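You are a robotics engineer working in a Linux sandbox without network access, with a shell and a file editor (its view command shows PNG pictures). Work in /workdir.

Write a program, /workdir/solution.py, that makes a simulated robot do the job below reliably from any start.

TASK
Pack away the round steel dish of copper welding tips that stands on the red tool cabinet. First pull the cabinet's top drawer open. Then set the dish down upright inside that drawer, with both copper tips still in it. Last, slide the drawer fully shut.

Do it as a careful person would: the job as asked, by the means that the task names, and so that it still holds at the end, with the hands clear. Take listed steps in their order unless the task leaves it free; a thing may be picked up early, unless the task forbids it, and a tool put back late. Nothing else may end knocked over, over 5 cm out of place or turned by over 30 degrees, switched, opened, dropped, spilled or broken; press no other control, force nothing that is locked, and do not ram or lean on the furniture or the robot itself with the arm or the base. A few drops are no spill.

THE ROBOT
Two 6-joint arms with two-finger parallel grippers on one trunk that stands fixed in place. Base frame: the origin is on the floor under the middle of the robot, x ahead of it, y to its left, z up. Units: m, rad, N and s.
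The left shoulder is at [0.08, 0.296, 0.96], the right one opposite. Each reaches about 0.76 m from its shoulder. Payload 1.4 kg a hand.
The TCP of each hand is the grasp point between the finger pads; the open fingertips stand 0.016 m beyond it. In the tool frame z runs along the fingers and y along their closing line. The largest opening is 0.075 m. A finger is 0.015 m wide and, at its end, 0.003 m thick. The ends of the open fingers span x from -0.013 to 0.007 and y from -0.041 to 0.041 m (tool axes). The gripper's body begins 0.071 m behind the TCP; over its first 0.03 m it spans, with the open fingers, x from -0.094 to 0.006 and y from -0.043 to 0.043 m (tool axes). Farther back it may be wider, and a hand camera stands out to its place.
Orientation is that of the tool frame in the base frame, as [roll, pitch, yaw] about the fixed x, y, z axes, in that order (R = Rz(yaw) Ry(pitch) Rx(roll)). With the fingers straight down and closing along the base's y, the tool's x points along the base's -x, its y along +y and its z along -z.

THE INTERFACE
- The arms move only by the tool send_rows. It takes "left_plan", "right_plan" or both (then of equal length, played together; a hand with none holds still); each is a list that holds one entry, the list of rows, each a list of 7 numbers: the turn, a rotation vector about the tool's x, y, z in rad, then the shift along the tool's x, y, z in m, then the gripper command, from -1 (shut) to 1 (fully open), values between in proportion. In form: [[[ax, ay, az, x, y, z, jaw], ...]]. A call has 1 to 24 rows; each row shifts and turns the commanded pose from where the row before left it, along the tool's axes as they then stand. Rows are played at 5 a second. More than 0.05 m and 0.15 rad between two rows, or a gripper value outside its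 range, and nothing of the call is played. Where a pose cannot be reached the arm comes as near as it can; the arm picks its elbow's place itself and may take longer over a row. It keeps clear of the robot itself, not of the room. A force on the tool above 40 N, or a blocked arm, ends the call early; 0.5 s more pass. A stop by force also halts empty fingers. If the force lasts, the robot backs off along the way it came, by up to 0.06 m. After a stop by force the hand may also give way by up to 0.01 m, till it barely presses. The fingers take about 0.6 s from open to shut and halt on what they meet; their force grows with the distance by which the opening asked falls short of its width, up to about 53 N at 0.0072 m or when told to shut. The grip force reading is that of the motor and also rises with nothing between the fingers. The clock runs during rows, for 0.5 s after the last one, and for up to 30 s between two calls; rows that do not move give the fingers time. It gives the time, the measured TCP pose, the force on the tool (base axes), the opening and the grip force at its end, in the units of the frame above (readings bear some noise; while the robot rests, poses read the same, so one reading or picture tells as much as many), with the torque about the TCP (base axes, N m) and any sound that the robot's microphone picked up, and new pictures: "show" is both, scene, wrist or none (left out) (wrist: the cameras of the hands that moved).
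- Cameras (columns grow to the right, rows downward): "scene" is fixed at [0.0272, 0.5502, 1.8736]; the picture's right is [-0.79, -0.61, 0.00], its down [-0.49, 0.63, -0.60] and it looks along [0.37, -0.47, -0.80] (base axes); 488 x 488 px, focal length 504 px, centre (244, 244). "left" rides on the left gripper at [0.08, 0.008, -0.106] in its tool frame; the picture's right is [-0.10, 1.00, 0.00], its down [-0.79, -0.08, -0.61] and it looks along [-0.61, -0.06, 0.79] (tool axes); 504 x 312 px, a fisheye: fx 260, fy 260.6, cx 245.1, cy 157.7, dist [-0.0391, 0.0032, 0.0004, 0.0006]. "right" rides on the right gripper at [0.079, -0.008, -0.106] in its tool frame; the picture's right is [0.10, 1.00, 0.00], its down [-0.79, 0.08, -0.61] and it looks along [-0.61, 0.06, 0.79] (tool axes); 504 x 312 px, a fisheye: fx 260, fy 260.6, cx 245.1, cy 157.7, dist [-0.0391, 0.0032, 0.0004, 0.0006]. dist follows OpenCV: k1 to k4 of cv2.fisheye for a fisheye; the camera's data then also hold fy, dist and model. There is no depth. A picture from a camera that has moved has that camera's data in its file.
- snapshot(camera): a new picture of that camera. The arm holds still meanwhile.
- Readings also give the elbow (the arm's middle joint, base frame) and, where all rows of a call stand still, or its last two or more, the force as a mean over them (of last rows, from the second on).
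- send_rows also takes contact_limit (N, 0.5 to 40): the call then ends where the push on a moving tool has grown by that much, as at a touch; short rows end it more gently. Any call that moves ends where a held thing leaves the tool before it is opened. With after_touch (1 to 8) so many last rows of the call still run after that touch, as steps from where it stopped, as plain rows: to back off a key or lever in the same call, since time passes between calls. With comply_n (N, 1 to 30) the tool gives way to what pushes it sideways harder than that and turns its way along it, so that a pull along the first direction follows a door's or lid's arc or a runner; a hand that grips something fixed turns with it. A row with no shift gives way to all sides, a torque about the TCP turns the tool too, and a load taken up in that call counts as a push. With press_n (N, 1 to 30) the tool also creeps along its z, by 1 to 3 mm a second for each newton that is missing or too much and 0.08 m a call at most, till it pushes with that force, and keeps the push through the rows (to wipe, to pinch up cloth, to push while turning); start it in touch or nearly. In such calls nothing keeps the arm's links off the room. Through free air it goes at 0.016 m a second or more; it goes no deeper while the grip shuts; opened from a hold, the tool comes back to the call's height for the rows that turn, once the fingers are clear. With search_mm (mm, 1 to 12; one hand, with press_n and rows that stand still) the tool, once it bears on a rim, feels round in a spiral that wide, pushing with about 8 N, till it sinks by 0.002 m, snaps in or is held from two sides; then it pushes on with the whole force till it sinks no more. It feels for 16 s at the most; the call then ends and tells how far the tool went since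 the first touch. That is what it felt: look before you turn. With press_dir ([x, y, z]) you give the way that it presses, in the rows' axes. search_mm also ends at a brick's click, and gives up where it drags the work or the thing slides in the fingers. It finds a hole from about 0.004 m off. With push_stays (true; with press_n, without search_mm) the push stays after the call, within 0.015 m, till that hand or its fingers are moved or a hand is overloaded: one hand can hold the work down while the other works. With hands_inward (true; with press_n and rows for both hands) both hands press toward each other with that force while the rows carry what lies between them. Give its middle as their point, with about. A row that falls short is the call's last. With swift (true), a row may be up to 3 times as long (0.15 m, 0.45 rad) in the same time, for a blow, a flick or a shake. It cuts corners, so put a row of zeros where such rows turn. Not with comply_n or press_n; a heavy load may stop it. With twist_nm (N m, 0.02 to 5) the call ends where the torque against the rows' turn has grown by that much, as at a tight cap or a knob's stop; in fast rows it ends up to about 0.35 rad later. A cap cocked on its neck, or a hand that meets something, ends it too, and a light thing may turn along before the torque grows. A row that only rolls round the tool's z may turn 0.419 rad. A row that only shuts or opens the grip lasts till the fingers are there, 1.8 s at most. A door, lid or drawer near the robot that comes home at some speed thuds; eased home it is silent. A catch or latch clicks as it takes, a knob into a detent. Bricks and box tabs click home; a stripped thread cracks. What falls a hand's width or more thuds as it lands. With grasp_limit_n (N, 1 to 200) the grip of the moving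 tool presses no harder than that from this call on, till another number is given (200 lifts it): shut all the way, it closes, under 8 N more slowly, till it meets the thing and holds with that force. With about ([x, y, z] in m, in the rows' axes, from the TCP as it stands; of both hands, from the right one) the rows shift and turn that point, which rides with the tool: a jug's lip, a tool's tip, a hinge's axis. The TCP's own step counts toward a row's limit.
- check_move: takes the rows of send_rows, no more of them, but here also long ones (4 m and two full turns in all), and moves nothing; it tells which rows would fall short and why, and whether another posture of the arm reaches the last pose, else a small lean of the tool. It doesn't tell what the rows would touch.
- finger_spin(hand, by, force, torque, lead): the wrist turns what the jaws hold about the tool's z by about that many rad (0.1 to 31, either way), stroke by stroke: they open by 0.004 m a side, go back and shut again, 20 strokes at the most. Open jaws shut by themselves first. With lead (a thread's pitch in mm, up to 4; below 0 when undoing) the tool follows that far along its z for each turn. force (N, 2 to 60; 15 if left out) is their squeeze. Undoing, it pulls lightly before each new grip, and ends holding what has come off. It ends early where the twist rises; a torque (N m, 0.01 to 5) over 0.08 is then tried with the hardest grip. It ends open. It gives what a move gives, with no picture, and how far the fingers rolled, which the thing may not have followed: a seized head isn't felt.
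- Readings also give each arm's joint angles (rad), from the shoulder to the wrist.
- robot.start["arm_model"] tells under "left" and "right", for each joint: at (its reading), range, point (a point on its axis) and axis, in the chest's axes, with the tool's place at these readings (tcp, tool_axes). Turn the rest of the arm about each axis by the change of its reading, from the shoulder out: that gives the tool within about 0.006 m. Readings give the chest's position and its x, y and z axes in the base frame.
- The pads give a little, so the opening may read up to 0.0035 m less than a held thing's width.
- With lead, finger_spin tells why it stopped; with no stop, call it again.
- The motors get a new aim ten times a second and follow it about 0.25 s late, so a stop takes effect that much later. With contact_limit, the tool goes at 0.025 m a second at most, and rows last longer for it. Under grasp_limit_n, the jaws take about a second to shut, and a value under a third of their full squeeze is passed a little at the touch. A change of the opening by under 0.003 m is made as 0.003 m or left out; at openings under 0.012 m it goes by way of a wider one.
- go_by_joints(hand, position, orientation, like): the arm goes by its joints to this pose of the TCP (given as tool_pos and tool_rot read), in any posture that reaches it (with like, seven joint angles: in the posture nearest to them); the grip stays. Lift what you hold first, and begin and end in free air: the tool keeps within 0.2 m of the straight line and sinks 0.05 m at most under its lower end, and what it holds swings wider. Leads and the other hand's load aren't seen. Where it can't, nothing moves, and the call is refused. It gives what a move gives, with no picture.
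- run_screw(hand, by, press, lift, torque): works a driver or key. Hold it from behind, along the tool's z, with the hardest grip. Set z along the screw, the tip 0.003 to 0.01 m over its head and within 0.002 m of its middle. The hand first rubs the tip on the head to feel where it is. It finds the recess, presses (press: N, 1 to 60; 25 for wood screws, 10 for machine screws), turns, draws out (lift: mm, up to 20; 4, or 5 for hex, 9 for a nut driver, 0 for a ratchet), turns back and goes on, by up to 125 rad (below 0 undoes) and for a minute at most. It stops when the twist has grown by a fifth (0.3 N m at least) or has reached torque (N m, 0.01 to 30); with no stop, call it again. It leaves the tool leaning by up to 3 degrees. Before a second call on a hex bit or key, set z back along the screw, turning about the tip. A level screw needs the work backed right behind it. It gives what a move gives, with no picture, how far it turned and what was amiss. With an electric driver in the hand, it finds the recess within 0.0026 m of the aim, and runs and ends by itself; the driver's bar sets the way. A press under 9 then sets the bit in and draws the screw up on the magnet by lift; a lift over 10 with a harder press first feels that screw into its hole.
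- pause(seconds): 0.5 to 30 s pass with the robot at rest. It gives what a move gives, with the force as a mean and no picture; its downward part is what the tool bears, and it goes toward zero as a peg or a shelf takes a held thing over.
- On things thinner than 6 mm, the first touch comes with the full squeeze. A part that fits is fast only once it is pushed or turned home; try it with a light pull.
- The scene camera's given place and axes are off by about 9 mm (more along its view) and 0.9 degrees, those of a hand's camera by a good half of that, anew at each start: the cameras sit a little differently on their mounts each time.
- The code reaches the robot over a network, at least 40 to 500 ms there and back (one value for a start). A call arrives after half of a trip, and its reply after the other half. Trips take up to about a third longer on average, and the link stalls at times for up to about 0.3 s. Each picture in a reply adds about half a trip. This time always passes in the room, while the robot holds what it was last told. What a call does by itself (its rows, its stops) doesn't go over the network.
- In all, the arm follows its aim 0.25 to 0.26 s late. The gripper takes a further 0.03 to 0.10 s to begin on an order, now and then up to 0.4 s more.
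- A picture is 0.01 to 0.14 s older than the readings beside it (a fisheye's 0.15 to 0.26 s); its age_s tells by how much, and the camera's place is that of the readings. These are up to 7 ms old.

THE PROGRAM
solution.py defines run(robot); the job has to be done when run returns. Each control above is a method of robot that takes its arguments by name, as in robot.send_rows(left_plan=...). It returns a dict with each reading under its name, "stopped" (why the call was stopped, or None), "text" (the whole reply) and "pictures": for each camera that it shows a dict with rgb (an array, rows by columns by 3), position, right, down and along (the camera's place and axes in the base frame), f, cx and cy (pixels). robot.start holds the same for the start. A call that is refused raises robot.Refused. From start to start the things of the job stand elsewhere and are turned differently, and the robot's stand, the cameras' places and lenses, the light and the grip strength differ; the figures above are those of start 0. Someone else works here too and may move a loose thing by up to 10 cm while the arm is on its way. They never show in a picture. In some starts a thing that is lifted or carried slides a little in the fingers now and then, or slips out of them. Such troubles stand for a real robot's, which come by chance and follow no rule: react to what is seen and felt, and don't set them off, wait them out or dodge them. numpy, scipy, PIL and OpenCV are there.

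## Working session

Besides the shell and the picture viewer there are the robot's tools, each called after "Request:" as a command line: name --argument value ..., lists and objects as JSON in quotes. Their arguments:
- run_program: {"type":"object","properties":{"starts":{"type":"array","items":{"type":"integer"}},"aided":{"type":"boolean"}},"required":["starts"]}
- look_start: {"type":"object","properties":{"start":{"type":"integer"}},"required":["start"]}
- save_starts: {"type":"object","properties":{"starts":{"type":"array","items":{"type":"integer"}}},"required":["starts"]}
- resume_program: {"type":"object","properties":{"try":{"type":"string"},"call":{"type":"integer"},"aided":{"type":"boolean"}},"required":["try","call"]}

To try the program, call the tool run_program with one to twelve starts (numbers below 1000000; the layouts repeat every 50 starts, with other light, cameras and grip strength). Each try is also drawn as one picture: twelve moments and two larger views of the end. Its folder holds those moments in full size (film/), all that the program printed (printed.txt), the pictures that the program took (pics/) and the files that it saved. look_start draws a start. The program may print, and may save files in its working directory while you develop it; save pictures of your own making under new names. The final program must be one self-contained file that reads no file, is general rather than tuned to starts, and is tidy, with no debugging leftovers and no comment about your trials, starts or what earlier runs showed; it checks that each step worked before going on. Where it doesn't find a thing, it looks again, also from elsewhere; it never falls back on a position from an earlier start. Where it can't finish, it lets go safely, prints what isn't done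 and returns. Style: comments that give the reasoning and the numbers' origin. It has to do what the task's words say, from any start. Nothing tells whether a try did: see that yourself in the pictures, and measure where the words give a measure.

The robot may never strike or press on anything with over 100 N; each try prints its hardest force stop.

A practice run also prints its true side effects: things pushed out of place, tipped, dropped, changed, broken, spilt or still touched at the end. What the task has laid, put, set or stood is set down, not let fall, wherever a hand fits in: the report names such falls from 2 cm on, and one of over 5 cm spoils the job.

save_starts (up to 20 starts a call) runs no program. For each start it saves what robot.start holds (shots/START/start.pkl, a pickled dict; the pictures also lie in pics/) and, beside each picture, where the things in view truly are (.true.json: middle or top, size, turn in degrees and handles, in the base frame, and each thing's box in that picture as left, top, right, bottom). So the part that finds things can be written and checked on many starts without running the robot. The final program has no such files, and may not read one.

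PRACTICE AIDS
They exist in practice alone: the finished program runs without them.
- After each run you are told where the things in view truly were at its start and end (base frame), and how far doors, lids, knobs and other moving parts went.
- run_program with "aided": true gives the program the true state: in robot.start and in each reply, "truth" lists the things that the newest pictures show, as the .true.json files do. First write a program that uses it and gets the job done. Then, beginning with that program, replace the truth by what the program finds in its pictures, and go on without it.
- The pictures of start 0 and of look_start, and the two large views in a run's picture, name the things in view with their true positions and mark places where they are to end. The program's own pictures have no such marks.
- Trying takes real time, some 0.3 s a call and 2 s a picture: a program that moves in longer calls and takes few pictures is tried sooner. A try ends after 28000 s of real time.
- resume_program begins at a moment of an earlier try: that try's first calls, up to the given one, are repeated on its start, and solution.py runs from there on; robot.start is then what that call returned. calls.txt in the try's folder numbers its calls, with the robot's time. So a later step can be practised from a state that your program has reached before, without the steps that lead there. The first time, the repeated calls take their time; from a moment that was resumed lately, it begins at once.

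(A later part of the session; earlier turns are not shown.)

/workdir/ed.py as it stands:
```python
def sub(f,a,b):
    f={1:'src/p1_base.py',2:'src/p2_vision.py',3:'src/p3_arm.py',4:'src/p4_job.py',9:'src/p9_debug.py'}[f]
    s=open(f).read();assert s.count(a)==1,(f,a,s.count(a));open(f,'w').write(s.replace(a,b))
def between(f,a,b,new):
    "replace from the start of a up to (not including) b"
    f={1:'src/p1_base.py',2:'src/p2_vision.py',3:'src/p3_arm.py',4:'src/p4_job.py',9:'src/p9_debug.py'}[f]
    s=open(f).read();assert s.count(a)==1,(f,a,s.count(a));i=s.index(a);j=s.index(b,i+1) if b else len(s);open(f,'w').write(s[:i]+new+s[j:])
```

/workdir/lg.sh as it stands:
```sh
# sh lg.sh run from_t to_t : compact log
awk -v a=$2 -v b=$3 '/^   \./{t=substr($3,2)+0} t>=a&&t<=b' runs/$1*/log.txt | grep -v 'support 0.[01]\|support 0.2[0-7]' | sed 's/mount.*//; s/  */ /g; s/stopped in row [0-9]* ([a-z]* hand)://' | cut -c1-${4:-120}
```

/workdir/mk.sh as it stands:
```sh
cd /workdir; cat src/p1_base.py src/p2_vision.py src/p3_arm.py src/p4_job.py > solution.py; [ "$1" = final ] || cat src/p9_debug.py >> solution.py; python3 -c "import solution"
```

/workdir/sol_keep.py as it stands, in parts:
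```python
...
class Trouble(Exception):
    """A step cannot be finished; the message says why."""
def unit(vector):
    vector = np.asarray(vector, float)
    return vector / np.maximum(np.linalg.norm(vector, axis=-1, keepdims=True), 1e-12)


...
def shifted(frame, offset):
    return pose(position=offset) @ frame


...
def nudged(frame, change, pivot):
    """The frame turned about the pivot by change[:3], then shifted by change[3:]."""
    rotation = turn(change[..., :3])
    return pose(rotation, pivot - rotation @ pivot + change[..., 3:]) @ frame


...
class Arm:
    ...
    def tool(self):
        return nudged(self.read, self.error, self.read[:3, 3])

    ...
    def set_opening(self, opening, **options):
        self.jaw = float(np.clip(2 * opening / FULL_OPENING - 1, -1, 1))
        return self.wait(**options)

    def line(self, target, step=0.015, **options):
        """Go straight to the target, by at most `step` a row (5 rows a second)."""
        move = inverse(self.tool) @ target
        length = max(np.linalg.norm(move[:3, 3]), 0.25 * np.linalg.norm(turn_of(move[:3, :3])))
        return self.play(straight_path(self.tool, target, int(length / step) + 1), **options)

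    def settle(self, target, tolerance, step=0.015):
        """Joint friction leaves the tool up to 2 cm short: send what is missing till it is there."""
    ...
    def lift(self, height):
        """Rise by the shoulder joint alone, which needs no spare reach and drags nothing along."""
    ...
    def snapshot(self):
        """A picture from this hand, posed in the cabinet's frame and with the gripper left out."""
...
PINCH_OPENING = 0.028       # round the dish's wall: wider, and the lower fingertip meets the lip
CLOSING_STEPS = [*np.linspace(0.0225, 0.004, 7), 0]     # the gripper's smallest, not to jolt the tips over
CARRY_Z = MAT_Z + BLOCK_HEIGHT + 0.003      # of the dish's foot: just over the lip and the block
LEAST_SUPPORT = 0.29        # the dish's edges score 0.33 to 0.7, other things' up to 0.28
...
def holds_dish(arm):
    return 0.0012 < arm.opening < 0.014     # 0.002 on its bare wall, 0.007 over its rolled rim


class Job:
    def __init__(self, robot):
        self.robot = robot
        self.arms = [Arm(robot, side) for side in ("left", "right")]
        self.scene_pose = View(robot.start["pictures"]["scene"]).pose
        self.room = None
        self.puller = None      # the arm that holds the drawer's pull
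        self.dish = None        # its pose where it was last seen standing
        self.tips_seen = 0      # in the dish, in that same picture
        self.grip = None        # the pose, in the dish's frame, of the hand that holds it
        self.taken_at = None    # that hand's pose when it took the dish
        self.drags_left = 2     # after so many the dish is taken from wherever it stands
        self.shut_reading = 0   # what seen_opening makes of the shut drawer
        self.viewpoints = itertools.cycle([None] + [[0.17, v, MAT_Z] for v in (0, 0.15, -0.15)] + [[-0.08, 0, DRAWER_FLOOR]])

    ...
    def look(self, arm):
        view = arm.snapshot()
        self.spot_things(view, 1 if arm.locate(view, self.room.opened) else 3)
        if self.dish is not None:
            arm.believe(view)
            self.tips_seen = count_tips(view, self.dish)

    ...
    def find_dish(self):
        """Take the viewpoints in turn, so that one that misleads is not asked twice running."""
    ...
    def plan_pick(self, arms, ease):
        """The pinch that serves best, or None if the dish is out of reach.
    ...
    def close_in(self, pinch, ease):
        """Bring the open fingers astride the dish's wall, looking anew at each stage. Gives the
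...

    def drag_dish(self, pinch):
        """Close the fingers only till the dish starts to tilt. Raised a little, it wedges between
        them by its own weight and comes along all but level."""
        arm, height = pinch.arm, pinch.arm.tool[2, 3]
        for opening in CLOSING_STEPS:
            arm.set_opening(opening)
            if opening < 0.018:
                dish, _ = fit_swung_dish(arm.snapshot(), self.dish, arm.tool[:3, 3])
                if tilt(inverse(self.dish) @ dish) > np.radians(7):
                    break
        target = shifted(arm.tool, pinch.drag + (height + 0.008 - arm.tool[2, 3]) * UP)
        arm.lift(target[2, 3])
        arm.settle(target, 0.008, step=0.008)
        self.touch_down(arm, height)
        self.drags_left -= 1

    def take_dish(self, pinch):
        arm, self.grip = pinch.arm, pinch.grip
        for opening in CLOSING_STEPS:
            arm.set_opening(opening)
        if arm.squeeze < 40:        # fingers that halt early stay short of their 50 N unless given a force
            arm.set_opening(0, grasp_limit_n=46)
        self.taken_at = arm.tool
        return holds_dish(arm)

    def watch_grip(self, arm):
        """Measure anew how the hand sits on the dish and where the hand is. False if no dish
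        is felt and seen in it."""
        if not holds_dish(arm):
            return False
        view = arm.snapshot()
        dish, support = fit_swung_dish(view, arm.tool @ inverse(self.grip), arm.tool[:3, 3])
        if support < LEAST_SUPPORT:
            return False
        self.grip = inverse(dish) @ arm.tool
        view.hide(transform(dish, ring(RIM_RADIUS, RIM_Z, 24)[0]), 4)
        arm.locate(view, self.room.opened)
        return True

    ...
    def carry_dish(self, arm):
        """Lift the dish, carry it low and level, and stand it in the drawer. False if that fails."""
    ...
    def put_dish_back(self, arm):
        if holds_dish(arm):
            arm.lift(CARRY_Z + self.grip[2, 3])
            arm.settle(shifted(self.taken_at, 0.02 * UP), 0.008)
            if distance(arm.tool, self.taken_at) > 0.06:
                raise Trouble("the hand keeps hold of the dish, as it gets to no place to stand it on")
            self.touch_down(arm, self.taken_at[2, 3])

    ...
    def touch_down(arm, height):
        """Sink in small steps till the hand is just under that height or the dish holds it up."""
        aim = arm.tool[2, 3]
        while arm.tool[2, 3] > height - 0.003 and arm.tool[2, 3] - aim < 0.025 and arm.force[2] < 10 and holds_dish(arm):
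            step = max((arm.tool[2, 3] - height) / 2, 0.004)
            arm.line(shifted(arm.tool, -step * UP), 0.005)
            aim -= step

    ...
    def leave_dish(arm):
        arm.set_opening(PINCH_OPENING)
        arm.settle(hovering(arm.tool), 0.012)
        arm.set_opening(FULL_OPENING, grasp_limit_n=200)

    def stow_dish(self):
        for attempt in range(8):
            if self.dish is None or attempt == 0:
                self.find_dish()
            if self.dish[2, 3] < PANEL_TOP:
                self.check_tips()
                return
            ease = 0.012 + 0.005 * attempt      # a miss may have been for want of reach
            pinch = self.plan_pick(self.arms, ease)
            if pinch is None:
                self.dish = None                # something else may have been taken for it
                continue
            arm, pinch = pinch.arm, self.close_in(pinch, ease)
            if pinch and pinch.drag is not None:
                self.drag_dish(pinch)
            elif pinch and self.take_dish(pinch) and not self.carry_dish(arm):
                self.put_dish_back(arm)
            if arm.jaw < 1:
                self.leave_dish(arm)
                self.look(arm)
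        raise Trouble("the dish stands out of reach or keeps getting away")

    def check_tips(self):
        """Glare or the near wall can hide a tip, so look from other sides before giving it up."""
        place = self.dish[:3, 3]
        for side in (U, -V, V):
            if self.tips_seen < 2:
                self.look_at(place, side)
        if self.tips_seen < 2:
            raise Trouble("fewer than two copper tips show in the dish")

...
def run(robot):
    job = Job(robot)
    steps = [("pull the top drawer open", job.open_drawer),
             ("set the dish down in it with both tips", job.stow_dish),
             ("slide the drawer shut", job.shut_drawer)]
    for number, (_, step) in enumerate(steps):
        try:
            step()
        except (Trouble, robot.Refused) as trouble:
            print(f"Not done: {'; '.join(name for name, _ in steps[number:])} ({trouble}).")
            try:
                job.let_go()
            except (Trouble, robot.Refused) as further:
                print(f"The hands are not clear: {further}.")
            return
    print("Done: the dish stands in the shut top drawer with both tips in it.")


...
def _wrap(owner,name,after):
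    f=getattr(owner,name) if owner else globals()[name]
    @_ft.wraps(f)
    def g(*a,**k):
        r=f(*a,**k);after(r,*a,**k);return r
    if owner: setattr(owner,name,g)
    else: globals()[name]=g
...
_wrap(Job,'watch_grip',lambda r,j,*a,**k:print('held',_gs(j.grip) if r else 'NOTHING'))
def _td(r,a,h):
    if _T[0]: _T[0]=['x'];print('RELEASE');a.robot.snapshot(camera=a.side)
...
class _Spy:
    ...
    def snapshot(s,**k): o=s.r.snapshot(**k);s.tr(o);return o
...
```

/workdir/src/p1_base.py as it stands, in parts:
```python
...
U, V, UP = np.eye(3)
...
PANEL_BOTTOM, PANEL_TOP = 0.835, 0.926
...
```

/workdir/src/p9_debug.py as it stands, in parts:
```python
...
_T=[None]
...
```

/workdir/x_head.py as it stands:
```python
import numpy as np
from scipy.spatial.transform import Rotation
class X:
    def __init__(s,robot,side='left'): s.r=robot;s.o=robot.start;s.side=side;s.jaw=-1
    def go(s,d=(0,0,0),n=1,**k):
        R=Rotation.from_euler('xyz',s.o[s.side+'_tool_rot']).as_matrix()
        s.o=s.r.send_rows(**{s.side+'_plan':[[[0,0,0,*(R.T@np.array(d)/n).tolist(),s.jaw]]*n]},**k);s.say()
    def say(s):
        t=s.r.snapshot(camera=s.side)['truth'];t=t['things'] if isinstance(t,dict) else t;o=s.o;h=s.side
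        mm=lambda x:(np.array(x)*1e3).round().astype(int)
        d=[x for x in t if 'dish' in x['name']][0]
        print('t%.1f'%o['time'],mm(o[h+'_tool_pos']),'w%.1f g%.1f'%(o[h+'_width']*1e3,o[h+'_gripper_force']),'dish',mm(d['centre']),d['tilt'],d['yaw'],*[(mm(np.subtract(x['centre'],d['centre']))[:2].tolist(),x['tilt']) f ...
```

```bash
cd /workdir && awk '$2>=55 && $2<=58' runs/042_start287/calls.txt; sh lg.sh 042_start287 55 66 110; cat x_head.py > solution.py; cat >> solution.py <<'E'
def run(robot):
    x=X(robot);x.say()
    for n in (1,3,7,1,5):
        x.jaw=-1;x.go(grasp_limit_n=n)
        if n==1: x.go(grasp_limit_n=7)
        x.go(grasp_limit_n=46)
        x.jaw=2*.028/.075-1;x.go()
E
```

```text
29 55.8 s send_rows
30 57.0 s send_rows
31 57.9 s send_rows
 . l t55 d [ 7 -17 -28] at [ 83 -11 1008] F [-2 4 0] w28.2 g0 sl 21 
 . l t56 d [ 0 -4 -13] at [ 86 -16 995] F [-6 7 -3] w28.2 g0 sl 20 
 . l t57 d [0 0 0] at [ 86 -17 994] F [-4 6 -2] w22.2 g0 sl 19 
 . l t58 d [0 0 0] at [ 86 -17 990] F [ 1 -1 0] w19.2 g0 sl 20 
 . l t59 d [0 0 0] at [ 85 -17 991] F [-4 4 -3] w16.2 g0 sl 20 
 . l t61 d [0 0 0] at [ 85 -19 992] F [ 1 -1 0] w13.2 g0 sl 20 
 . l t62 d [0 0 0] at [ 84 -19 994] F [-1 2 -1] w10.2 g0 sl 20 
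 . l t64 d [0 0 0] at [ 84 -19 994] F [1 0 1] w8.1 g9 sl 20 
 . l t64 d [0 0 0] at [ 83 -17 992] F [-2 2 0] w6.9 g38 sl 20 
 . l t65 d [0 0 0] at [ 83 -17 992] F [-2 2 1] w6.9 g37 sl 20 
 . l t66 d [0 0 0] at [ 83 -17 992] F [ 3 -4 4] w6.9 g49 sl 20 
```

Request:
resume_program --try "042_start285" --call 73 --aided true

```text
start 285: the program ran to its end; ended at 156 s after 35 calls; force stops 0; side effects: tip was pushed out of place; cabinet drawer6 is still touched; picture: runs/044_start285/film.png
truly, at the start (base frame, m): top tool cabinet drawer middle [0.673, 0.206, 0.872], slid to 0.0 (shut 0.0, open 0.375); steel parts dish middle [0.716, 0.179, 0.981], turned -45.0 degrees; sanding block middle [0.516, 0.332, 0.975], turned 45.0 degrees; new contact tip middle [0.702, 0.193, 0.977], turned -45.0 degrees; new contact tip middle [0.73, 0.165, 0.977], turned -45.0 degrees; second tool cabinet drawer middle [0.673, 0.206, 0.779], slid to 0.0 (shut 0.0, open 0.375); third tool cabinet drawer middle [0.673, 0.206, 0.685], slid to 0.0 (shut 0.0, open 0.375); vice handle middle [0.698, -0.603, 0.928], turned to 0.0 degrees (shut 0.0, open 8640.0)
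truly, at the end (base frame, m): top tool cabinet drawer middle [0.487, 0.021, 0.872], slid to 0.262 (shut 0.0, open 0.375); steel parts dish middle [0.577, 0.205, 0.981], turned -47.0 degrees; top tool cabinet drawer inside top [0.551, 0.084, 0.852], turned -45.0 degrees; new contact tip middle [0.552, 0.219, 0.977], turned -53.0 degrees; new contact tip middle [0.563, 0.189, 0.977], turned -58.0 degrees; sanding block middle [0.516, 0.332, 0.975], turned 45.0 degrees; third tool cabinet drawer middle [0.673, 0.206, 0.685], slid to 0.0 (shut 0.0, open 0.375); fourth tool cabinet drawer middle [0.673, 0.206, 0.592], slid to 0.0 (shut 0.0, open 0.375); ink pad middle [0.95, 0.313, 0.966], turned -45.0 degrees
truly, parts that move: top tool cabinet drawer slides from 0 (shut) to 375 (open) mm: 0 at the start, 0 to 262 on the way, 262 at the end; second tool cabinet drawer slides from 0 (shut) to 375 (open) mm: 0 at the start, 0 to 0 on the way, 0 at the end; third tool cabinet drawer slides from 0 (shut) to 375 (open) mm: 0 at the start, 0 to 0 on the way, 0 at the end; vice handle turns from 0 (shut) to 8640 (open) degrees: 0 at the start, 0 to 0 on the way, 0 at the end; fourth tool cabinet drawer slides from 0 (shut) to 375 (open) mm: 0 at the start, 0 to 0 on the way, 0 at the end
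t119.3 [510 223 996] w27.7 g0.0 dish [577 205 981] 0 -46.0 ([-25, 13], 0) ([-13, -16], 60) 
t122.6 [510 222 995] w5.6 g5.5 dish [577 205 981] 0 -46.0 ([-25, 13], 0) ([-14, -16], 60) 
t123.9 [511 222 995] w5.6 g5.7 dish [577 205 981] 0 -46.0 ([-25, 13], 0) ([-14, -16], 60) 
t125.8 [511 222 995] w5.2 g55.0 dish [577 205 981] 0 -46.0 ([-25, 13], 0) ([-14, -16], 60) 
t127.4 [511 222 995] w28.3 g0.1 dish [577 205 981] 0 -46.0 ([-25, 13], 0) ([-14, -16], 60) 
t130.6 [511 222 994] w5.6 g6.6 dish [577 205 981] 0 -46.0 ([-25, 14], 0) ([-14, -16], 60) 
t132.0 [511 222 994] w5.2 g55.2 dish [577 205 981] 0 -46.0 ([-25, 14], 0) ([-14, -16], 60) 
t133.7 [511 222 994] w28.3 g0.0 dish [577 205 981] 0 -46.0 ([-25, 14], 0) ([-14, -16], 60) 
t137.0 [511 222 994] w5.6 g6.7 dish [577 205 981] 0 -46.0 ([-25, 14], 0) ([-14, -16], 60) 
t138.8 [511 222 994] w5.2 g55.1 dish [577 205 981] 0 -46.0 ([-25, 14], 0) ([-14, -16], 60) 
t140.4 [511 222 994] w28.3 g0.0 dish [577 205 981] 0 -46.0 ([-25, 14], 0) ([-14, -16], 60) 
t143.7 [511 223 994] w5.6 g5.8 dish [577 205 981] 0 -46.0 ([-25, 14], 0) ([-14, -16], 60) 
t145.1 [511 222 994] w5.6 g5.7 dish [577 205 981] 0 -46.0 ([-25, 14], 0) ([-14, -16], 60) 
t147.0 [510 222 994] w5.2 g55.4 dish [577 205 981] 0 -46.0 ([-25, 14], 0) ([-14, -16], 60) 
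t148.5 [510 222 994] w28.3 g0.1 dish [577 205 981] 0 -46.0 ([-25, 14], 0) ([-14, -16], 60) 
t151.8 [510 222 994] w5.6 g6.3 dish [577 205 981] 0 -47.0 ([-25, 14], 0) ([-14, -16], 60) 
t153.7 [510 222 994] w5.2 g55.0 dish [577 205 981] 0 -46.0 ([-25, 14], 0) ([-14, -16], 60) 
t155.2 [510 222 994] w28.3 g0.0 dish [577 205 981] 0 -47.0 ([-25, 14], 0) ([-14, -16], 60)
```

Request:
resume_program --try "042_start287" --call 29 --aided true

```text
start 287: the program ran to its end; ended at 87 s after 35 calls; force stops 0; side effects: cabinet drawer6 is still touched; picture: runs/045_start287/film.png
truly, at the start (base frame, m): top tool cabinet drawer middle [0.673, 0.206, 0.872], slid to 0.0 (shut 0.0, open 0.375); steel parts dish middle [0.694, 0.156, 0.981], turned -45.0 degrees; sanding block middle [0.516, 0.332, 0.975], turned 45.0 degrees; new contact tip middle [0.68, 0.17, 0.977], turned -45.0 degrees; new contact tip middle [0.708, 0.142, 0.977], turned -45.0 degrees; second tool cabinet drawer middle [0.673, 0.206, 0.779], slid to 0.0 (shut 0.0, open 0.375); third tool cabinet drawer middle [0.673, 0.206, 0.685], slid to 0.0 (shut 0.0, open 0.375); vice handle middle [0.698, -0.603, 0.928], turned to 0.0 degrees (shut 0.0, open 8640.0); ink pad middle [0.927, 0.291, 0.966], turned -45.0 degrees
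truly, at the end (base frame, m): top tool cabinet drawer middle [0.488, 0.021, 0.872], slid to 0.2617 (shut 0.0, open 0.375); steel parts dish middle [0.701, 0.158, 0.981], turned -41.0 degrees; top tool cabinet drawer inside top [0.551, 0.084, 0.852], turned -45.0 degrees; new contact tip middle [0.683, 0.17, 0.977], turned -43.0 degrees; new contact tip middle [0.706, 0.145, 0.977], turned -44.0 degrees; sanding block middle [0.516, 0.332, 0.975], turned 45.0 degrees; third tool cabinet drawer middle [0.673, 0.206, 0.685], slid to 0.0 (shut 0.0, open 0.375); ink pad middle [0.927, 0.291, 0.966], turned -45.0 degrees; fourth tool cabinet drawer middle [0.673, 0.206, 0.592], slid to 0.0 (shut 0.0, open 0.375); rubber stamp middle [1.033, 0.213, 0.999], turned -45.0 degrees
truly, parts that move: top tool cabinet drawer slides from 0 (shut) to 375 (open) mm: 0 at the start, 0 to 261.7 on the way, 261.7 at the end; second tool cabinet drawer slides from 0 (shut) to 375 (open) mm: 0 at the start, 0 to 0 on the way, 0 at the end; third tool cabinet drawer slides from 0 (shut) to 375 (open) mm: 0 at the start, 0 to 0 on the way, 0 at the end; vice handle turns from 0 (shut) to 8640 (open) degrees: 0 at the start, 0 to 0 on the way, 0 at the end; fourth tool cabinet drawer slides from 0 (shut) to 375 (open) mm: 0 at the start, 0 to 0 on the way, 0 at the end
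t55.8 [ 631  149 1000] w28.2 g0.1 dish [694 156 981] 0 -45.0 ([-14, 14], 0) ([14, -14], 0) 
t57.8 [633 145 997] w12.3 g0.8 dish [697 160 981] 0 -39.0 ([-16, 12], 0) ([15, -12], 0) 
t59.5 [632 144 997] w8.1 g29.7 dish [697 162 983] 3 -36.0 ([-16, 12], 3) ([16, -10], 3) 
t61.2 [631 145 996] w7.5 g42.8 dish [697 161 984] 5 -37.0 ([-16, 12], 5) ([16, -10], 5) 
t62.8 [633 145 997] w27.6 g0.1 dish [699 162 981] 0 -37.0 ([-17, 11], 0) ([14, -11], 0) 
t65.4 [ 632  145 1000] w8.4 g6.3 dish [699 162 981] 0 -36.0 ([-17, 11], 0) ([14, -10], 0) 
t66.5 [630 145 998] w6.9 g46.1 dish [697 160 985] 5 -39.0 ([-15, 12], 5) ([14, -12], 5) 
t68.0 [631 145 998] w27.9 g0.0 dish [700 160 981] 0 -39.0 ([-17, 12], 0) ([12, -11], 0) 
t70.6 [630 146 996] w6.9 g32.6 dish [697 159 986] 7 -39.0 ([-16, 12], 7) ([12, -12], 7) 
t72.3 [630 146 997] w6.6 g49.9 dish [697 159 986] 6 -40.0 ([-16, 12], 6) ([12, -12], 6) 
t73.7 [631 145 998] w27.6 g0.1 dish [700 159 981] 0 -39.0 ([-17, 12], 0) ([10, -11], 0) 
t76.0 [634 145 999] w8.4 g3.9 dish [700 161 982] 1 -37.0 ([-17, 11], 1) ([10, -11], 1) 
t77.7 [630 146 997] w6.6 g33.4 dish [698 158 985] 6 -40.0 ([-16, 12], 6) ([7, -13], 6) 
t79.5 [631 146 997] w6.6 g49.6 dish [698 158 985] 6 -41.0 ([-16, 12], 6) ([7, -13], 6) 
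t80.8 [632 145 999] w27.6 g0.1 dish [701 158 981] 0 -41.0 ([-18, 12], 0) ([5, -13], 0) 
t83.2 [ 633  145 1000] w8.1 g5.2 dish [700 160 981] 1 -39.0 ([-18, 11], 1) ([6, -13], 1) 
t85.0 [631 144 997] w6.6 g46.7 dish [699 158 986] 7 -41.0 ([-18, 11], 7) ([5, -14], 7) 
t86.5 [632 145 995] w27.6 g0.0 dish [701 158 981] 0 -41.0 ([-18, 12], 0) ([5, -13], 0)
```

```bash
cd /workdir && awk '$2>=54 && $2<=57 || $2>=107 && $2<=110' runs/042_start252/calls.txt; sh lg.sh 042_start252 55 82 110 | grep -v 'd \[0 0 0\].*g[0-1] '; sh lg.sh 042_start252 107 120 110
```

```text
28 54.0 s send_rows
29 54.9 s send_rows
30 55.9 s send_rows
70 107.3 s send_rows
71 108.2 s send_rows
72 109.2 s send_rows
 . l t55 d [ 0 -1 3] at [ 83 68 992] F [-8 10 -4] w27.7 g0 sl 14 
fit_dish #10 [108 2 958] tilt [-0.1 0.5] support 0.48
fit_dish #10 [108 2 958] tilt [-0.1 0.6] support 0.48
 . l t61 d [0 0 0] at [ 82 70 988] F [-1 1 0] w13.0 g7 sl 14 
 . l t62 d [0 0 0] at [ 82 70 988] F [0 2 0] w13.0 g7 sl 14 
fit_dish #11 [110 1 962] tilt [-3.3 5.9] support 0.50
fit_dish #11 [110 2 962] tilt [-3.4 5.8] support 0.51
 . l t64 d [0 0 0] at [ 81 71 986] F [ 1 -1 2] w11.0 g6 sl 14 
 . l t64 d [0 0 0] at [ 81 71 986] F [ 0 -1 0] w11.0 g6 sl 14 
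fit_dish #12 [111 3 966] tilt [-4.9 9.2] support 0.53
fit_dish #12 [111 2 966] tilt [-5.1 9.4] support 0.55
 . l t67 d [-1 2 33] at [ 79 72 988] F [-1 3 -4] w11.0 g7 sl 15 
 . l t68 d [ 0 0 11] at [ 77 75 990] F [ 8 -11 -1] w11.4 g9 sl 15 
 . l t68 d [0 0 9] at [ 75 79 991] F [ 6 -9 -3] w11.7 g10 sl 15 
 . l t69 d [0 0 8] at [ 73 82 996] F [ 2 -2 -4] w11.7 g9 sl 16 
 . l t71 d [-8 47 3] at [ 62 130 1000] F [ 7 -10 0] w11.7 g10 sl 47 
 . l t72 d [ 0 0 -4] at [ 63 130 997] F [ 5 -8 -1] w11.7 g10 sl 47 
 . l t73 d [ 0 0 -4] at [ 63 130 994] F [ 4 -5 -1] w11.7 g10 sl 47 
 . l t74 d [ 0 0 -4] at [ 62 130 990] F [ 4 -6 -2] w11.7 g10 sl 47 
 . l t74 d [ 0 0 -4] at [ 63 129 989] F [ 2 -3 -1] w11.7 g10 sl 47 
 . l t75 d [ 0 0 -4] at [ 64 128 989] F [ 2 -4 0] w11.7 g11 sl 47 
 . l t78 d [-23 40 76] at [ 48 160 1093] F [ 3 -4 1] w27.7 g0 sl 45 
 . l t79 d [ -3 2 -13] at [ 43 165 1088] F [-2 4 -2] w27.7 g0 sl 45 
locate #13 left True 88 rot [ 0.5 -3.5 -0.8] pos [-8 -3 4] 
fit_dish #13 [ 97 58 960] tilt [-0.5 0.9] support 0.64
fit_dish #13 [ 98 61 962] tilt [-0.1 0.3] support 0.63
tips#13:2
plan_pick ('left', 'r68.5 z34.0 az157 flare30.0 twist-5.8 slant27.2 roll1', '')
 . l t107 d [ 4 -22 -25] at [ 34 86 995] F [-4 6 -2] w28.4 g0 sl 15 
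 . l t108 d [ 2 -3 -2] at [ 36 83 993] F [-8 9 -3] w28.4 g0 sl 16 
 . l t109 d [0 0 0] at [ 37 83 995] F [-1 1 1] w22.4 g0 sl 15 
 . l t110 d [0 0 0] at [ 37 83 994] F [-4 4 -1] w19.4 g0 sl 15 
 . l t112 d [0 0 0] at [ 37 82 994] F [-5 7 -2] w16.5 g0 sl 15 
 . l t113 d [0 0 0] at [ 36 82 993] F [ 2 -1 1] w13.4 g0 sl 15 
 . l t115 d [0 0 0] at [ 35 80 993] F [-9 10 -5] w9.9 g0 sl 15 
 . l t116 d [0 0 0] at [ 36 83 991] F [ 4 -3 4] w6.8 g31 sl 15 
 . l t117 d [0 0 0] at [ 35 82 991] F [-1 1 1] w6.8 g31 sl 15 
 . l t118 d [0 0 0] at [ 35 82 991] F [-1 1 1] w6.8 g31 sl 15 
 . l t119 d [0 0 0] at [ 35 82 991] F [-5 5 1] w6.6 g49 sl 15 
```

```bash
cd /workdir && python3 - <<'E'
from ed import *
sub(4,'''CLOSING_STEPS = [*np.linspace(0.0225, 0.004, 7), 0]     # the gripper's smallest, not to jolt the tips over
''','')
between(4,'    def drag_dish','    def watch_grip','''    def drag_dish(self, pinch):
        """Halt the fingers as soon as both bear on the wall. The dish then wedges between them by
        its own weight and comes along level, just over the mat."""
        arm = pinch.arm
        arm.set_opening(0, grasp_limit_n=2)     # 1 N slides the dish, 3 to 5 N tilt it
        arm.set_opening(arm.opening - 0.0005, grasp_limit_n=200)
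        height = arm.tool[2, 3]
        # Lifted, the dish droops by about 5 degrees in the soft pads: the hand leans by that beforehand.
        lean = np.r_[np.radians(5) * unit(np.cross(UP, (arm.tool - self.dish)[:3, 3])), 0, 0, 0]
        leaning = nudged(arm.tool, lean, arm.tool[:3, 3])
        arm.line(leaning, 0.005)
        arm.lift(height + 0.01)
        arm.settle(shifted(leaning, pinch.drag + 0.01 * UP), 0.008, step=0.008)
        self.touch_down(arm, height)
        self.drags_left -= 1

    def take_dish(self, pinch):
        arm, self.grip = pinch.arm, pinch.grip
        arm.set_opening(0, grasp_limit_n=7.9)       # under 8 N the fingers close too slowly to jolt the tips
        arm.set_opening(0, grasp_limit_n=46)
        self.taken_at = arm.tool
        return holds_dish(arm)

''')
between(4,'    def stow_dish','    def check_tips','''    def stow_dish(self):
        for attempt in range(8):
            if self.dish is None or attempt == 0:
                self.find_dish()
            if self.dish[2, 3] < PANEL_TOP:
                self.check_tips()
                return
            ease = 0.012 + 0.005 * attempt      # a miss may have been for want of reach
            pinch = self.plan_pick(self.arms, ease)
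            if pinch is None:
                self.dish = None                # something else may have been taken for it
                continue
            arm, pinch = pinch.arm, self.close_in(pinch, ease)
            if pinch and pinch.drag is not None:
                self.drag_dish(pinch)
            elif pinch and self.take_dish(pinch):
                self.set_down = self.carry_dish(arm)
                if not self.set_down:
                    self.put_dish_back(arm)
            if arm.jaw < 1:
                self.leave_dish(arm)
                self.look(arm)
        raise Trouble("the dish stands out of reach or keeps getting away")

''')
sub(4,'''        self.drags_left = 2 ''','''        self.set_down = False   # whether that hand has stood it in the drawer
        self.drags_left = 2 ''')
sub(4,'''    print("Done: the dish stands in the shut top drawer with both tips in it.")''','''    if job.set_down:
        print("Done: the dish stands in the shut top drawer with both tips in it.")
    else:
        print("Not done: set the dish down. It slipped from the fingers and fell into the drawer, "
              "where it stands upright with both tips in it; the drawer is shut.")''')
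sub(9,"def _td(r,a,h):","""def _so(r,a,*x,**k):
    if _T[0] and k.get('grasp_limit_n') in (2,46): a.robot.snapshot(camera=a.side)
_wrap(Arm,'set_opening',_so)
def _li(r,a,h):
    if _T[0]: a.robot.snapshot(camera=a.side)
_wrap(Arm,'lift',_li)
def _td(r,a,h):""")
E
cat > tips.py <<'E'
# true dish tilt and tip movement within the dish, from aided logs
import sys,glob,re,numpy as np
for d in sorted(glob.glob('runs/%03d_*'%int(sys.argv[1]))):
    o=[];t='';last=None
    for l in open(d+'/log.txt'):
        if l.startswith('   .'): t=l.split()[2]+re.search(r' (w\S+) ',l)[1]
        if l.startswith('TRUTH') and l.count(' tip ')==2:
            m=re.findall(r'\[([^\]]*)\] (\d+)',l);P=[np.array(a.split(),float) for a,_ in m];T=[int(b) for _,b in m]
            r=sorted(int(np.linalg.norm((p-P[0])[:2]).round()) for p in P[1:]);s='z%d/%d°(%d,%d)%s'%(P[0][2],T[0],*r,'ROLL' if max(T[1:])>T[0]+25 else '')
            if s!=last: o.append(t+':'+s)
            last=s
    print(d[5:],*o)
E
sh mk.sh
```

```text
(no output)
```

Request:
run_program --starts '[285,286,252,213,201,150,217,287]' --aided true

```text
start 285: the program ran to its end; ended at 174 s after 107 calls; force stops 0; side effects: none; picture: runs/046_start285/film.png
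truly, at the start (base frame, m): top tool cabinet drawer middle [0.673, 0.206, 0.872], slid to 0.0 (shut 0.0, open 0.375); steel parts dish middle [0.716, 0.179, 0.981], turned -45.0 degrees; sanding block middle [0.516, 0.332, 0.975], turned 45.0 degrees; new contact tip middle [0.702, 0.193, 0.977], turned -45.0 degrees; new contact tip middle [0.73, 0.165, 0.977], turned -45.0 degrees; second tool cabinet drawer middle [0.673, 0.206, 0.779], slid to 0.0 (shut 0.0, open 0.375); third tool cabinet drawer middle [0.673, 0.206, 0.685], slid to 0.0 (shut 0.0, open 0.375); vice handle middle [0.698, -0.603, 0.928], turned to 0.0 degrees (shut 0.0, open 8640.0)
truly, at the end (base frame, m): top tool cabinet drawer middle [0.673, 0.206, 0.872], slid to 0.0 (shut 0.0, open 0.375); steel parts dish middle [0.678, 0.211, 0.873], turned -64.0 degrees; sanding block middle [0.516, 0.332, 0.975], turned 45.0 degrees; new contact tip middle [0.669, 0.23, 0.87], turned -65.0 degrees; new contact tip middle [0.684, 0.195, 0.87], turned -68.0 degrees
truly, parts that move: top tool cabinet drawer slides from 0 (shut) to 375 (open) mm: 0 at the start, 0 to 263.4 on the way, 0 at the end; second tool cabinet drawer slides from 0 (shut) to 375 (open) mm: 0 at the start, 0 to 0 on the way, 0 at the end; third tool cabinet drawer slides from 0 (shut) to 375 (open) mm: 0 at the start, 0 to 0 on the way, 0 at the end; vice handle turns from 0 (shut) to 8640 (open) degrees: 0 at the start, 0 to 0 on the way, 0 at the end; fourth tool cabinet drawer slides from 0 (shut) to 375 (open) mm: 0 at the start, 0 to 0 on the way, 0 at the end
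Done: the dish stands in the shut top drawer with both tips in it.

start 286: the program ran to its end; ended at 174 s after 105 calls; force stops 0; side effects: none; picture: runs/046_start286/film.png
truly, at the start (base frame, m): top tool cabinet drawer middle [0.673, 0.206, 0.872], slid to 0.0 (shut 0.0, open 0.375); steel parts dish middle [0.7, 0.106, 0.981], turned -45.0 degrees; sanding block middle [0.516, 0.332, 0.975], turned 45.0 degrees; new contact tip middle [0.686, 0.12, 0.977], turned -45.0 degrees; new contact tip middle [0.714, 0.092, 0.977], turned -45.0 degrees; second tool cabinet drawer middle [0.673, 0.206, 0.779], slid to 0.0 (shut 0.0, open 0.375); third tool cabinet drawer middle [0.673, 0.206, 0.685], slid to 0.0 (shut 0.0, open 0.375); vice handle middle [0.698, -0.603, 0.928], turned to 0.0 degrees (shut 0.0, open 8640.0)
truly, at the end (base frame, m): top tool cabinet drawer middle [0.673, 0.206, 0.872], slid to 0.0 (shut 0.0, open 0.375); steel parts dish middle [0.681, 0.21, 0.873], turned -61.0 degrees; sanding block middle [0.516, 0.332, 0.975], turned 45.0 degrees; new contact tip middle [0.671, 0.227, 0.87], turned -62.0 degrees; new contact tip middle [0.689, 0.194, 0.87], turned -61.0 degrees
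truly, parts that move: top tool cabinet drawer slides from 0 (shut) to 375 (open) mm: 0 at the start, 0 to 261.3 on the way, 0 at the end; second tool cabinet drawer slides from 0 (shut) to 375 (open) mm: 0 at the start, 0 to 0 on the way, 0 at the end; third tool cabinet drawer slides from 0 (shut) to 375 (open) mm: 0 at the start, 0 to 0 on the way, 0 at the end; vice handle turns from 0 (shut) to 8640 (open) degrees: 0 at the start, 0 to 0 on the way, 0 at the end; fourth tool cabinet drawer slides from 0 (shut) to 375 (open) mm: 0 at the start, 0 to 0 on the way, 0 at the end
Done: the dish stands in the shut top drawer with both tips in it.

start 252: the program ran to its end; ended at 164 s after 112 calls; force stops 0; side effects: tip was pushed out of place; picture: runs/046_start252/film.png
truly, at the start (base frame, m): top tool cabinet drawer middle [0.814, 0.206, 0.872], slid to 0.0 (shut 0.0, open 0.375); steel parts dish middle [0.774, 0.174, 0.981], turned -45.0 degrees; parts bin middle [0.368, 0.65, 0.86], turned -49.0 degrees; sanding block middle [0.658, 0.332, 0.975], turned 45.0 degrees
truly, at the end (base frame, m): top tool cabinet drawer middle [0.814, 0.206, 0.872], slid to -0.0 (shut 0.0, open 0.375); steel parts dish middle [0.831, 0.212, 0.873], turned -57.0 degrees; sanding block middle [0.658, 0.332, 0.975], turned 45.0 degrees
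truly, parts that move: top tool cabinet drawer slides from 0 (shut) to 375 (open) mm: 0 at the start, 0 to 267.8 on the way, -0 at the end; second tool cabinet drawer slides from 0 (shut) to 375 (open) mm: 0 at the start, 0 to 0 on the way, 0 at the end; third tool cabinet drawer slides from 0 (shut) to 375 (open) mm: 0 at the start, 0 to 0 on the way, 0 at the end; fourth tool cabinet drawer slides from 0 (shut) to 375 (open) mm: 0 at the start, 0 to 0 on the way, 0 at the end
Done: the dish stands in the shut top drawer with both tips in it.

start 213: the program ran to its end; ended at 163 s after 104 calls; force stops 0; side effects: none; picture: runs/046_start213/film.png
truly, at the start (base frame, m): top tool cabinet drawer middle [0.743, 0.135, 0.872], slid to 0.0 (shut 0.0, open 0.375); steel parts dish middle [0.796, 0.117, 0.981], turned -45.0 degrees; sanding block middle [0.587, 0.262, 0.975], turned 45.0 degrees; parts bin middle [0.297, 0.579, 0.86], turned -49.0 degrees
truly, at the end (base frame, m): top tool cabinet drawer middle [0.743, 0.135, 0.872], slid to 0.0 (shut 0.0, open 0.375); steel parts dish middle [0.717, 0.179, 0.873], turned -61.0 degrees; sanding block middle [0.587, 0.262, 0.975], turned 45.0 degrees; new contact tip middle [0.714, 0.191, 0.87], turned -63.0 degrees; new contact tip middle [0.727, 0.16, 0.87], turned -62.0 degrees
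truly, parts that move: top tool cabinet drawer slides from 0 (shut) to 375 (open) mm: 0 at the start, 0 to 272 on the way, 0 at the end; second tool cabinet drawer slides from 0 (shut) to 375 (open) mm: 0 at the start, 0 to 0 on the way, 0 at the end; third tool cabinet drawer slides from 0 (shut) to 375 (open) mm: 0 at the start, 0 to 0 on the way, 0 at the end; fourth tool cabinet drawer slides from 0 (shut) to 375 (open) mm: 0 at the start, 0 to 0 on the way, 0 at the end
Done: the dish stands in the shut top drawer with both tips in it.

start 201: the program ran to its end; ended at 180 s after 117 calls; force stops 0; side effects: none; picture: runs/046_start201/film.png
truly, at the start (base frame, m): top tool cabinet drawer middle [0.821, -0.13, 0.872], slid to 0.0 (shut 0.0, open 0.375); steel parts dish middle [0.814, -0.18, 0.981], turned -90.0 degrees; vice jaw middle [0.441, -0.72, 0.912], slid to 0.0 (shut 0.0, open 0.096); new contact tip middle [0.814, -0.2, 0.977], turned -90.0 degrees; new contact tip middle [0.814, -0.16, 0.977], turned -90.0 degrees
truly, at the end (base frame, m): top tool cabinet drawer middle [0.821, -0.13, 0.872], slid to 0.0 (shut 0.0, open 0.375); steel parts dish middle [0.844, 0.0, 0.873], turned -45.0 degrees; vice jaw middle [0.441, -0.72, 0.912], slid to 0.0 (shut 0.0, open 0.096); vice handle middle [0.267, -0.72, 0.928], turned to 0.0 degrees (shut 0.0, open 8640.0)
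truly, parts that move: top tool cabinet drawer slides from 0 (shut) to 375 (open) mm: 0 at the start, 0 to 267.5 on the way, 0 at the end; vice jaw slides from 0 (shut) to 96 (open) mm: 0 at the start, 0 to 0 on the way, 0 at the end; second tool cabinet drawer slides from 0 (shut) to 375 (open) mm: 0 at the start, 0 to 0 on the way, 0 at the end; third tool cabinet drawer slides from 0 (shut) to 375 (open) mm: 0 at the start, 0 to 0 on the way, 0 at the end; fourth tool cabinet drawer slides from 0 (shut) to 375 (open) mm: 0 at the start, 0 to 0 on the way, 0 at the end; vice handle turns from 0 (shut) to 8640 (open) degrees: 0 at the start, 0 to 0 on the way, 0 at the end
Done: the dish stands in the shut top drawer with both tips in it.

start 150: the program ran to its end; ended at 190 s after 140 calls; force stops 0; side effects: none; picture: runs/046_start150/film.png
truly, at the start (base frame, m): top tool cabinet drawer middle [0.708, 0.241, 0.872], slid to 0.0 (shut 0.0, open 0.375); steel parts dish middle [0.74, 0.203, 0.981], turned -45.0 degrees; sanding block middle [0.552, 0.368, 0.975], turned 45.0 degrees; second tool cabinet drawer middle [0.708, 0.241, 0.779], slid to 0.0 (shut 0.0, open 0.375); vice handle middle [0.733, -0.568, 0.928], turned to 0.0 degrees (shut 0.0, open 8640.0); new contact tip middle [0.726, 0.217, 0.977], turned -45.0 degrees
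truly, at the end (base frame, m): top tool cabinet drawer middle [0.708, 0.241, 0.872], slid to 0.0 (shut 0.0, open 0.375); steel parts dish middle [0.752, 0.223, 0.873], turned -69.0 degrees; sanding block middle [0.552, 0.368, 0.975], turned 45.0 degrees; new contact tip middle [0.746, 0.24, 0.87], turned -70.0 degrees; new contact tip middle [0.757, 0.205, 0.87], turned -72.0 degrees
truly, parts that move: top tool cabinet drawer slides from 0 (shut) to 375 (open) mm: 0 at the start, 0 to 270.6 on the way, 0 at the end; second tool cabinet drawer slides from 0 (shut) to 375 (open) mm: 0 at the start, 0 to 0 on the way, 0 at the end; vice handle turns from 0 (shut) to 8640 (open) degrees: 0 at the start, 0 to 0 on the way, 0 at the end; third tool cabinet drawer slides from 0 (shut) to 375 (open) mm: 0 at the start, 0 to 0 on the way, 0 at the end; fourth tool cabinet drawer slides from 0 (shut) to 375 (open) mm: 0 at the start, 0 to 0 on the way, 0 at the end
Done: the dish stands in the shut top drawer with both tips in it.

start 217: the program ran to its end; ended at 164 s after 105 calls; force stops 0; side effects: tip was pushed out of place; tip was pushed out of place; picture: runs/046_start217/film.png
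truly, at the start (base frame, m): top tool cabinet drawer middle [0.814, 0.206, 0.872], slid to 0.0 (shut 0.0, open 0.375); steel parts dish middle [0.781, 0.167, 0.981], turned -45.0 degrees; parts bin middle [0.368, 0.65, 0.86], turned -49.0 degrees; sanding block middle [0.658, 0.332, 0.975], turned 45.0 degrees
truly, at the end (base frame, m): top tool cabinet drawer middle [0.814, 0.206, 0.872], slid to -0.0 (shut 0.0, open 0.375); steel parts dish middle [0.762, 0.28, 0.873], turned -77.0 degrees; sanding block middle [0.657, 0.333, 0.975], turned 44.0 degrees
truly, parts that move: top tool cabinet drawer slides from 0 (shut) to 375 (open) mm: 0 at the start, 0 to 273.7 on the way, -0 at the end; second tool cabinet drawer slides from 0 (shut) to 375 (open) mm: 0 at the start, 0 to 0 on the way, 0 at the end; third tool cabinet drawer slides from 0 (shut) to 375 (open) mm: 0 at the start, 0 to 0 on the way, 0 at the end; fourth tool cabinet drawer slides from 0 (shut) to 375 (open) mm: 0 at the start, 0 to 0 on the way, 0 at the end
Done: the dish stands in the shut top drawer with both tips in it.

start 287: the program ran to its end; ended at 114 s after 66 calls; force stops 0; side effects: none; picture: runs/046_start287/film.png
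truly, at the start (base frame, m): top tool cabinet drawer middle [0.673, 0.206, 0.872], slid to 0.0 (shut 0.0, open 0.375); steel parts dish middle [0.694, 0.156, 0.981], turned -45.0 degrees; sanding block middle [0.516, 0.332, 0.975], turned 45.0 degrees; new contact tip middle [0.68, 0.17, 0.977], turned -45.0 degrees; new contact tip middle [0.708, 0.142, 0.977], turned -45.0 degrees; second tool cabinet drawer middle [0.673, 0.206, 0.779], slid to 0.0 (shut 0.0, open 0.375); third tool cabinet drawer middle [0.673, 0.206, 0.685], slid to 0.0 (shut 0.0, open 0.375); vice handle middle [0.698, -0.603, 0.928], turned to 0.0 degrees (shut 0.0, open 8640.0); ink pad middle [0.927, 0.291, 0.966], turned -45.0 degrees
truly, at the end (base frame, m): top tool cabinet drawer middle [0.673, 0.206, 0.872], slid to 0.0 (shut 0.0, open 0.375); steel parts dish middle [0.678, 0.212, 0.873], turned -63.0 degrees; sanding block middle [0.516, 0.332, 0.975], turned 45.0 degrees; new contact tip middle [0.669, 0.231, 0.869], turned -62.0 degrees; new contact tip middle [0.689, 0.198, 0.87], turned -57.0 degrees; second tool cabinet drawer middle [0.673, 0.206, 0.779], slid to 0.0 (shut 0.0, open 0.375)
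truly, parts that move: top tool cabinet drawer slides from 0 (shut) to 375 (open) mm: 0 at the start, 0 to 258.9 on the way, 0 at the end; second tool cabinet drawer slides from 0 (shut) to 375 (open) mm: 0 at the start, 0 to 0 on the way, 0 at the end; third tool cabinet drawer slides from 0 (shut) to 375 (open) mm: 0 at the start, 0 to 0 on the way, 0 at the end; vice handle turns from 0 (shut) to 8640 (open) degrees: 0 at the start, 0 to 0 on the way, 0 at the end; fourth tool cabinet drawer slides from 0 (shut) to 375 (open) mm: 0 at the start, 0 to 0 on the way, 0 at the end
Done: the dish stands in the shut top drawer with both tips in it.
```

```bash
cd /workdir && python3 tips.py 46; python3 sm.py 46 | grep -v tilts | sed 's/held([^)]*)//g; s/LOCFAIL#[0-9]*//g; s/tips#[0-9:]*//g; s/  */ /g' | cut -c1-130 | awk '/PICK/{n++; if(n%2==1) next} /==/{n=0} {print}' | grep -v '^ so'
```

```text
046_start150 t12w74.9:z981/0°(19,20) t52w13.1:z982/2°(19,20) t57w13.1:z985/6°(19,20) t65w12.8:z981/0°(19,20) t93w13.4:z982/1°(18,20) t100w12.2:z981/0°(19,19) t137w9.3:z986/8°(18,19) t141w9.3:z1012/7°(17,19) t148w9.3:z1009/3°(18,19) t152w9.3:z950/0°(18,19) t155w9.3:z897/1°(19,20) t162w9.3:z873/0°(18,18) t167w74.9:z873/0°(18,19) t190w74.9:z873/0°(18,18)
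046_start201 :z981/0°(20,20) t59w18.9:z983/3°(20,20) t66w19.8:z982/2°(20,20) t68w19.8:z987/3°(20,20) t75w74.4:z981/0°(21,22) t107w10.2:z981/0°(20,22) t111w10.2:z1021/2°(21,21) t112w10.2:z1021/2°(20,22) t119w9.9:z1017/2°(20,22) t124w9.9:z955/1°(20,22) t128w9.9:z893/1°(21,21) t138w9.9:z874/2°(21,21) t144w74.4:z873/0°(21,22)
046_start213 t13w75.0:z981/0°(20,20) t58w18.5:z981/0°(19,20) t65w19.2:z981/1°(19,20) t70w21.7:z988/1°(20,20) t77w74.5:z981/0°(13,21) t104w4.5:z983/3°(14,21) t107w4.5:z1021/4°(14,21) t113w4.5:z1024/3°(14,22) t117w4.5:z959/2°(13,22) t122w4.5:z895/1°(14,21) t131w4.5:z876/3°(13,22) t136w75.0:z873/0°(13,21)
046_start217 t14w74.9:z981/0°(20,20) t56w18.2:z981/0°(19,21) t64w18.8:z983/3°(19,20) t67w18.8:z984/2°(19,21) t74w74.2:z981/0°(6,23)ROLL t110w7.9:z982/2°(7,23)ROLL t114w6.6:z1011/6°(9,21)ROLL t120w6.6:z1022/2°(9,20)ROLL t124w6.6:z958/2°(9,20)ROLL t129w6.6:z897/1°(9,21)ROLL t135w6.6:z874/1°(9,20)ROLL t140w74.9:z873/0°(9,20)ROLL
046_start252 t15w75.0:z981/0°(20,20) t56w5.7:z997/26°(42,48)ROLL t63w6.6:z1000/25°(42,47)ROLL t72w6.6:z1001/30°(40,46)ROLL t77w74.8:z981/0°(45,47)ROLL t107w7.5:z983/3°(45,46)ROLL t110w7.5:z1013/4°(45,47)ROLL t116w7.5:z1016/2°(45,47)ROLL t122w7.5:z944/2°(47,48)ROLL t127w7.5:z893/2°(45,47)ROLL t135w7.5:z875/2°(45,46)ROLL t140w75.0:z873/0°(46,46)ROLL
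046_start285 :z981/0°(20,20) t58w8.3:z982/1°(19,20) t66w9.0:z990/2°(19,21) t79w8.6:z986/8°(20,20) t85w75.1:z981/0°(18,21) t115w4.7:z981/0°(19,20) t118w4.7:z1012/1°(18,20) t120w4.7:z1012/1°(18,21) t127w4.5:z1012/2°(18,21) t131w4.7:z952/1°(18,20) t135w4.7:z896/1°(18,22) t142w4.7:z877/1°(18,20) t148w75.1:z873/0°(17,22) t174w75.1:z873/0°(17,21)
046_start286 :z981/0°(19,20) t61w13.2:z982/1°(19,20) t70w12.4:z982/2°(20,21) t82w12.8:z985/6°(19,21) t88w75.2:z981/0°(19,20) t118w7.2:z981/0°(19,19) t121w6.8:z1006/5°(18,21) t128w6.8:z1011/1°(18,21) t134w6.8:z953/1°(17,21) t138w6.8:z895/2°(18,21) t144w6.8:z874/1°(18,21) t150w74.4:z873/0°(18,21)
046_start287 :z981/0°(20,20) t58w6.9:z985/5°(19,19) t62w6.6:z1016/6°(19,21) t69w6.3:z1015/4°(18,21) t74w6.3:z958/2°(17,22) t77w6.3:z898/2°(17,23) t84w6.3:z875/2°(17,23) t89w75.0:z873/0°(18,21)
== 046_start150 140 calls
 PICK left az134 flare42 slant4.5 roll1 DRAG[-66 121] l t58[held thing left the tool; the commanded po 
 PICK left az142 flare42 slant4.5 roll1 DRAG[-49 128] l t100[held thing left the tool; the commanded p sup#14:0.32 sup#14:0.31 
 PICK left az164 flare27 slant38.8 roll1 so-0.000 Done
== 046_start213 104 calls
 PICK left az113 flare51 slant0.8 roll-1 DRAG[-84 105] 
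 PICK left az91 flare24 slant-20.6 roll-1 so-0.003 Done
== 046_start201 117 calls
 PICK right az-158 flare54 slant-0.6 roll1 DRAG[-61 -23] 
 PICK right az151 flare27 slant-38.8 roll-1 so-0.003 Done
== 046_start287 66 calls
 PICK left az149 flare27 slant20.9 roll1 so0.005 Done
== 046_start217 105 calls
 PICK left az113 flare48 slant-5 roll-1 DRAG[-17 89] 
 PICK left az164 flare21 slant26.2 roll1 so-0.005 Done
== 046_start252 112 calls
 PICK left az113 flare48 slant-5 roll-1 DRAG[-16 61] 
 PICK left az157 flare30 slant33.2 roll1 so-0.004 Done
== 046_start286 105 calls
 PICK left az119 flare42 slant-1.5 roll1 DRAG[-21 138] l t66[held thing left the tool; the commanded po 
 PICK left az149 flare18 slant20 roll1 so-0.006 Done
== 046_start285 107 calls
 PICK left az134 flare36 slant3.9 roll1 DRAG[-79 122] 
 PICK left az119 flare18 slant-3.9 roll1 so-0.000 Done
```

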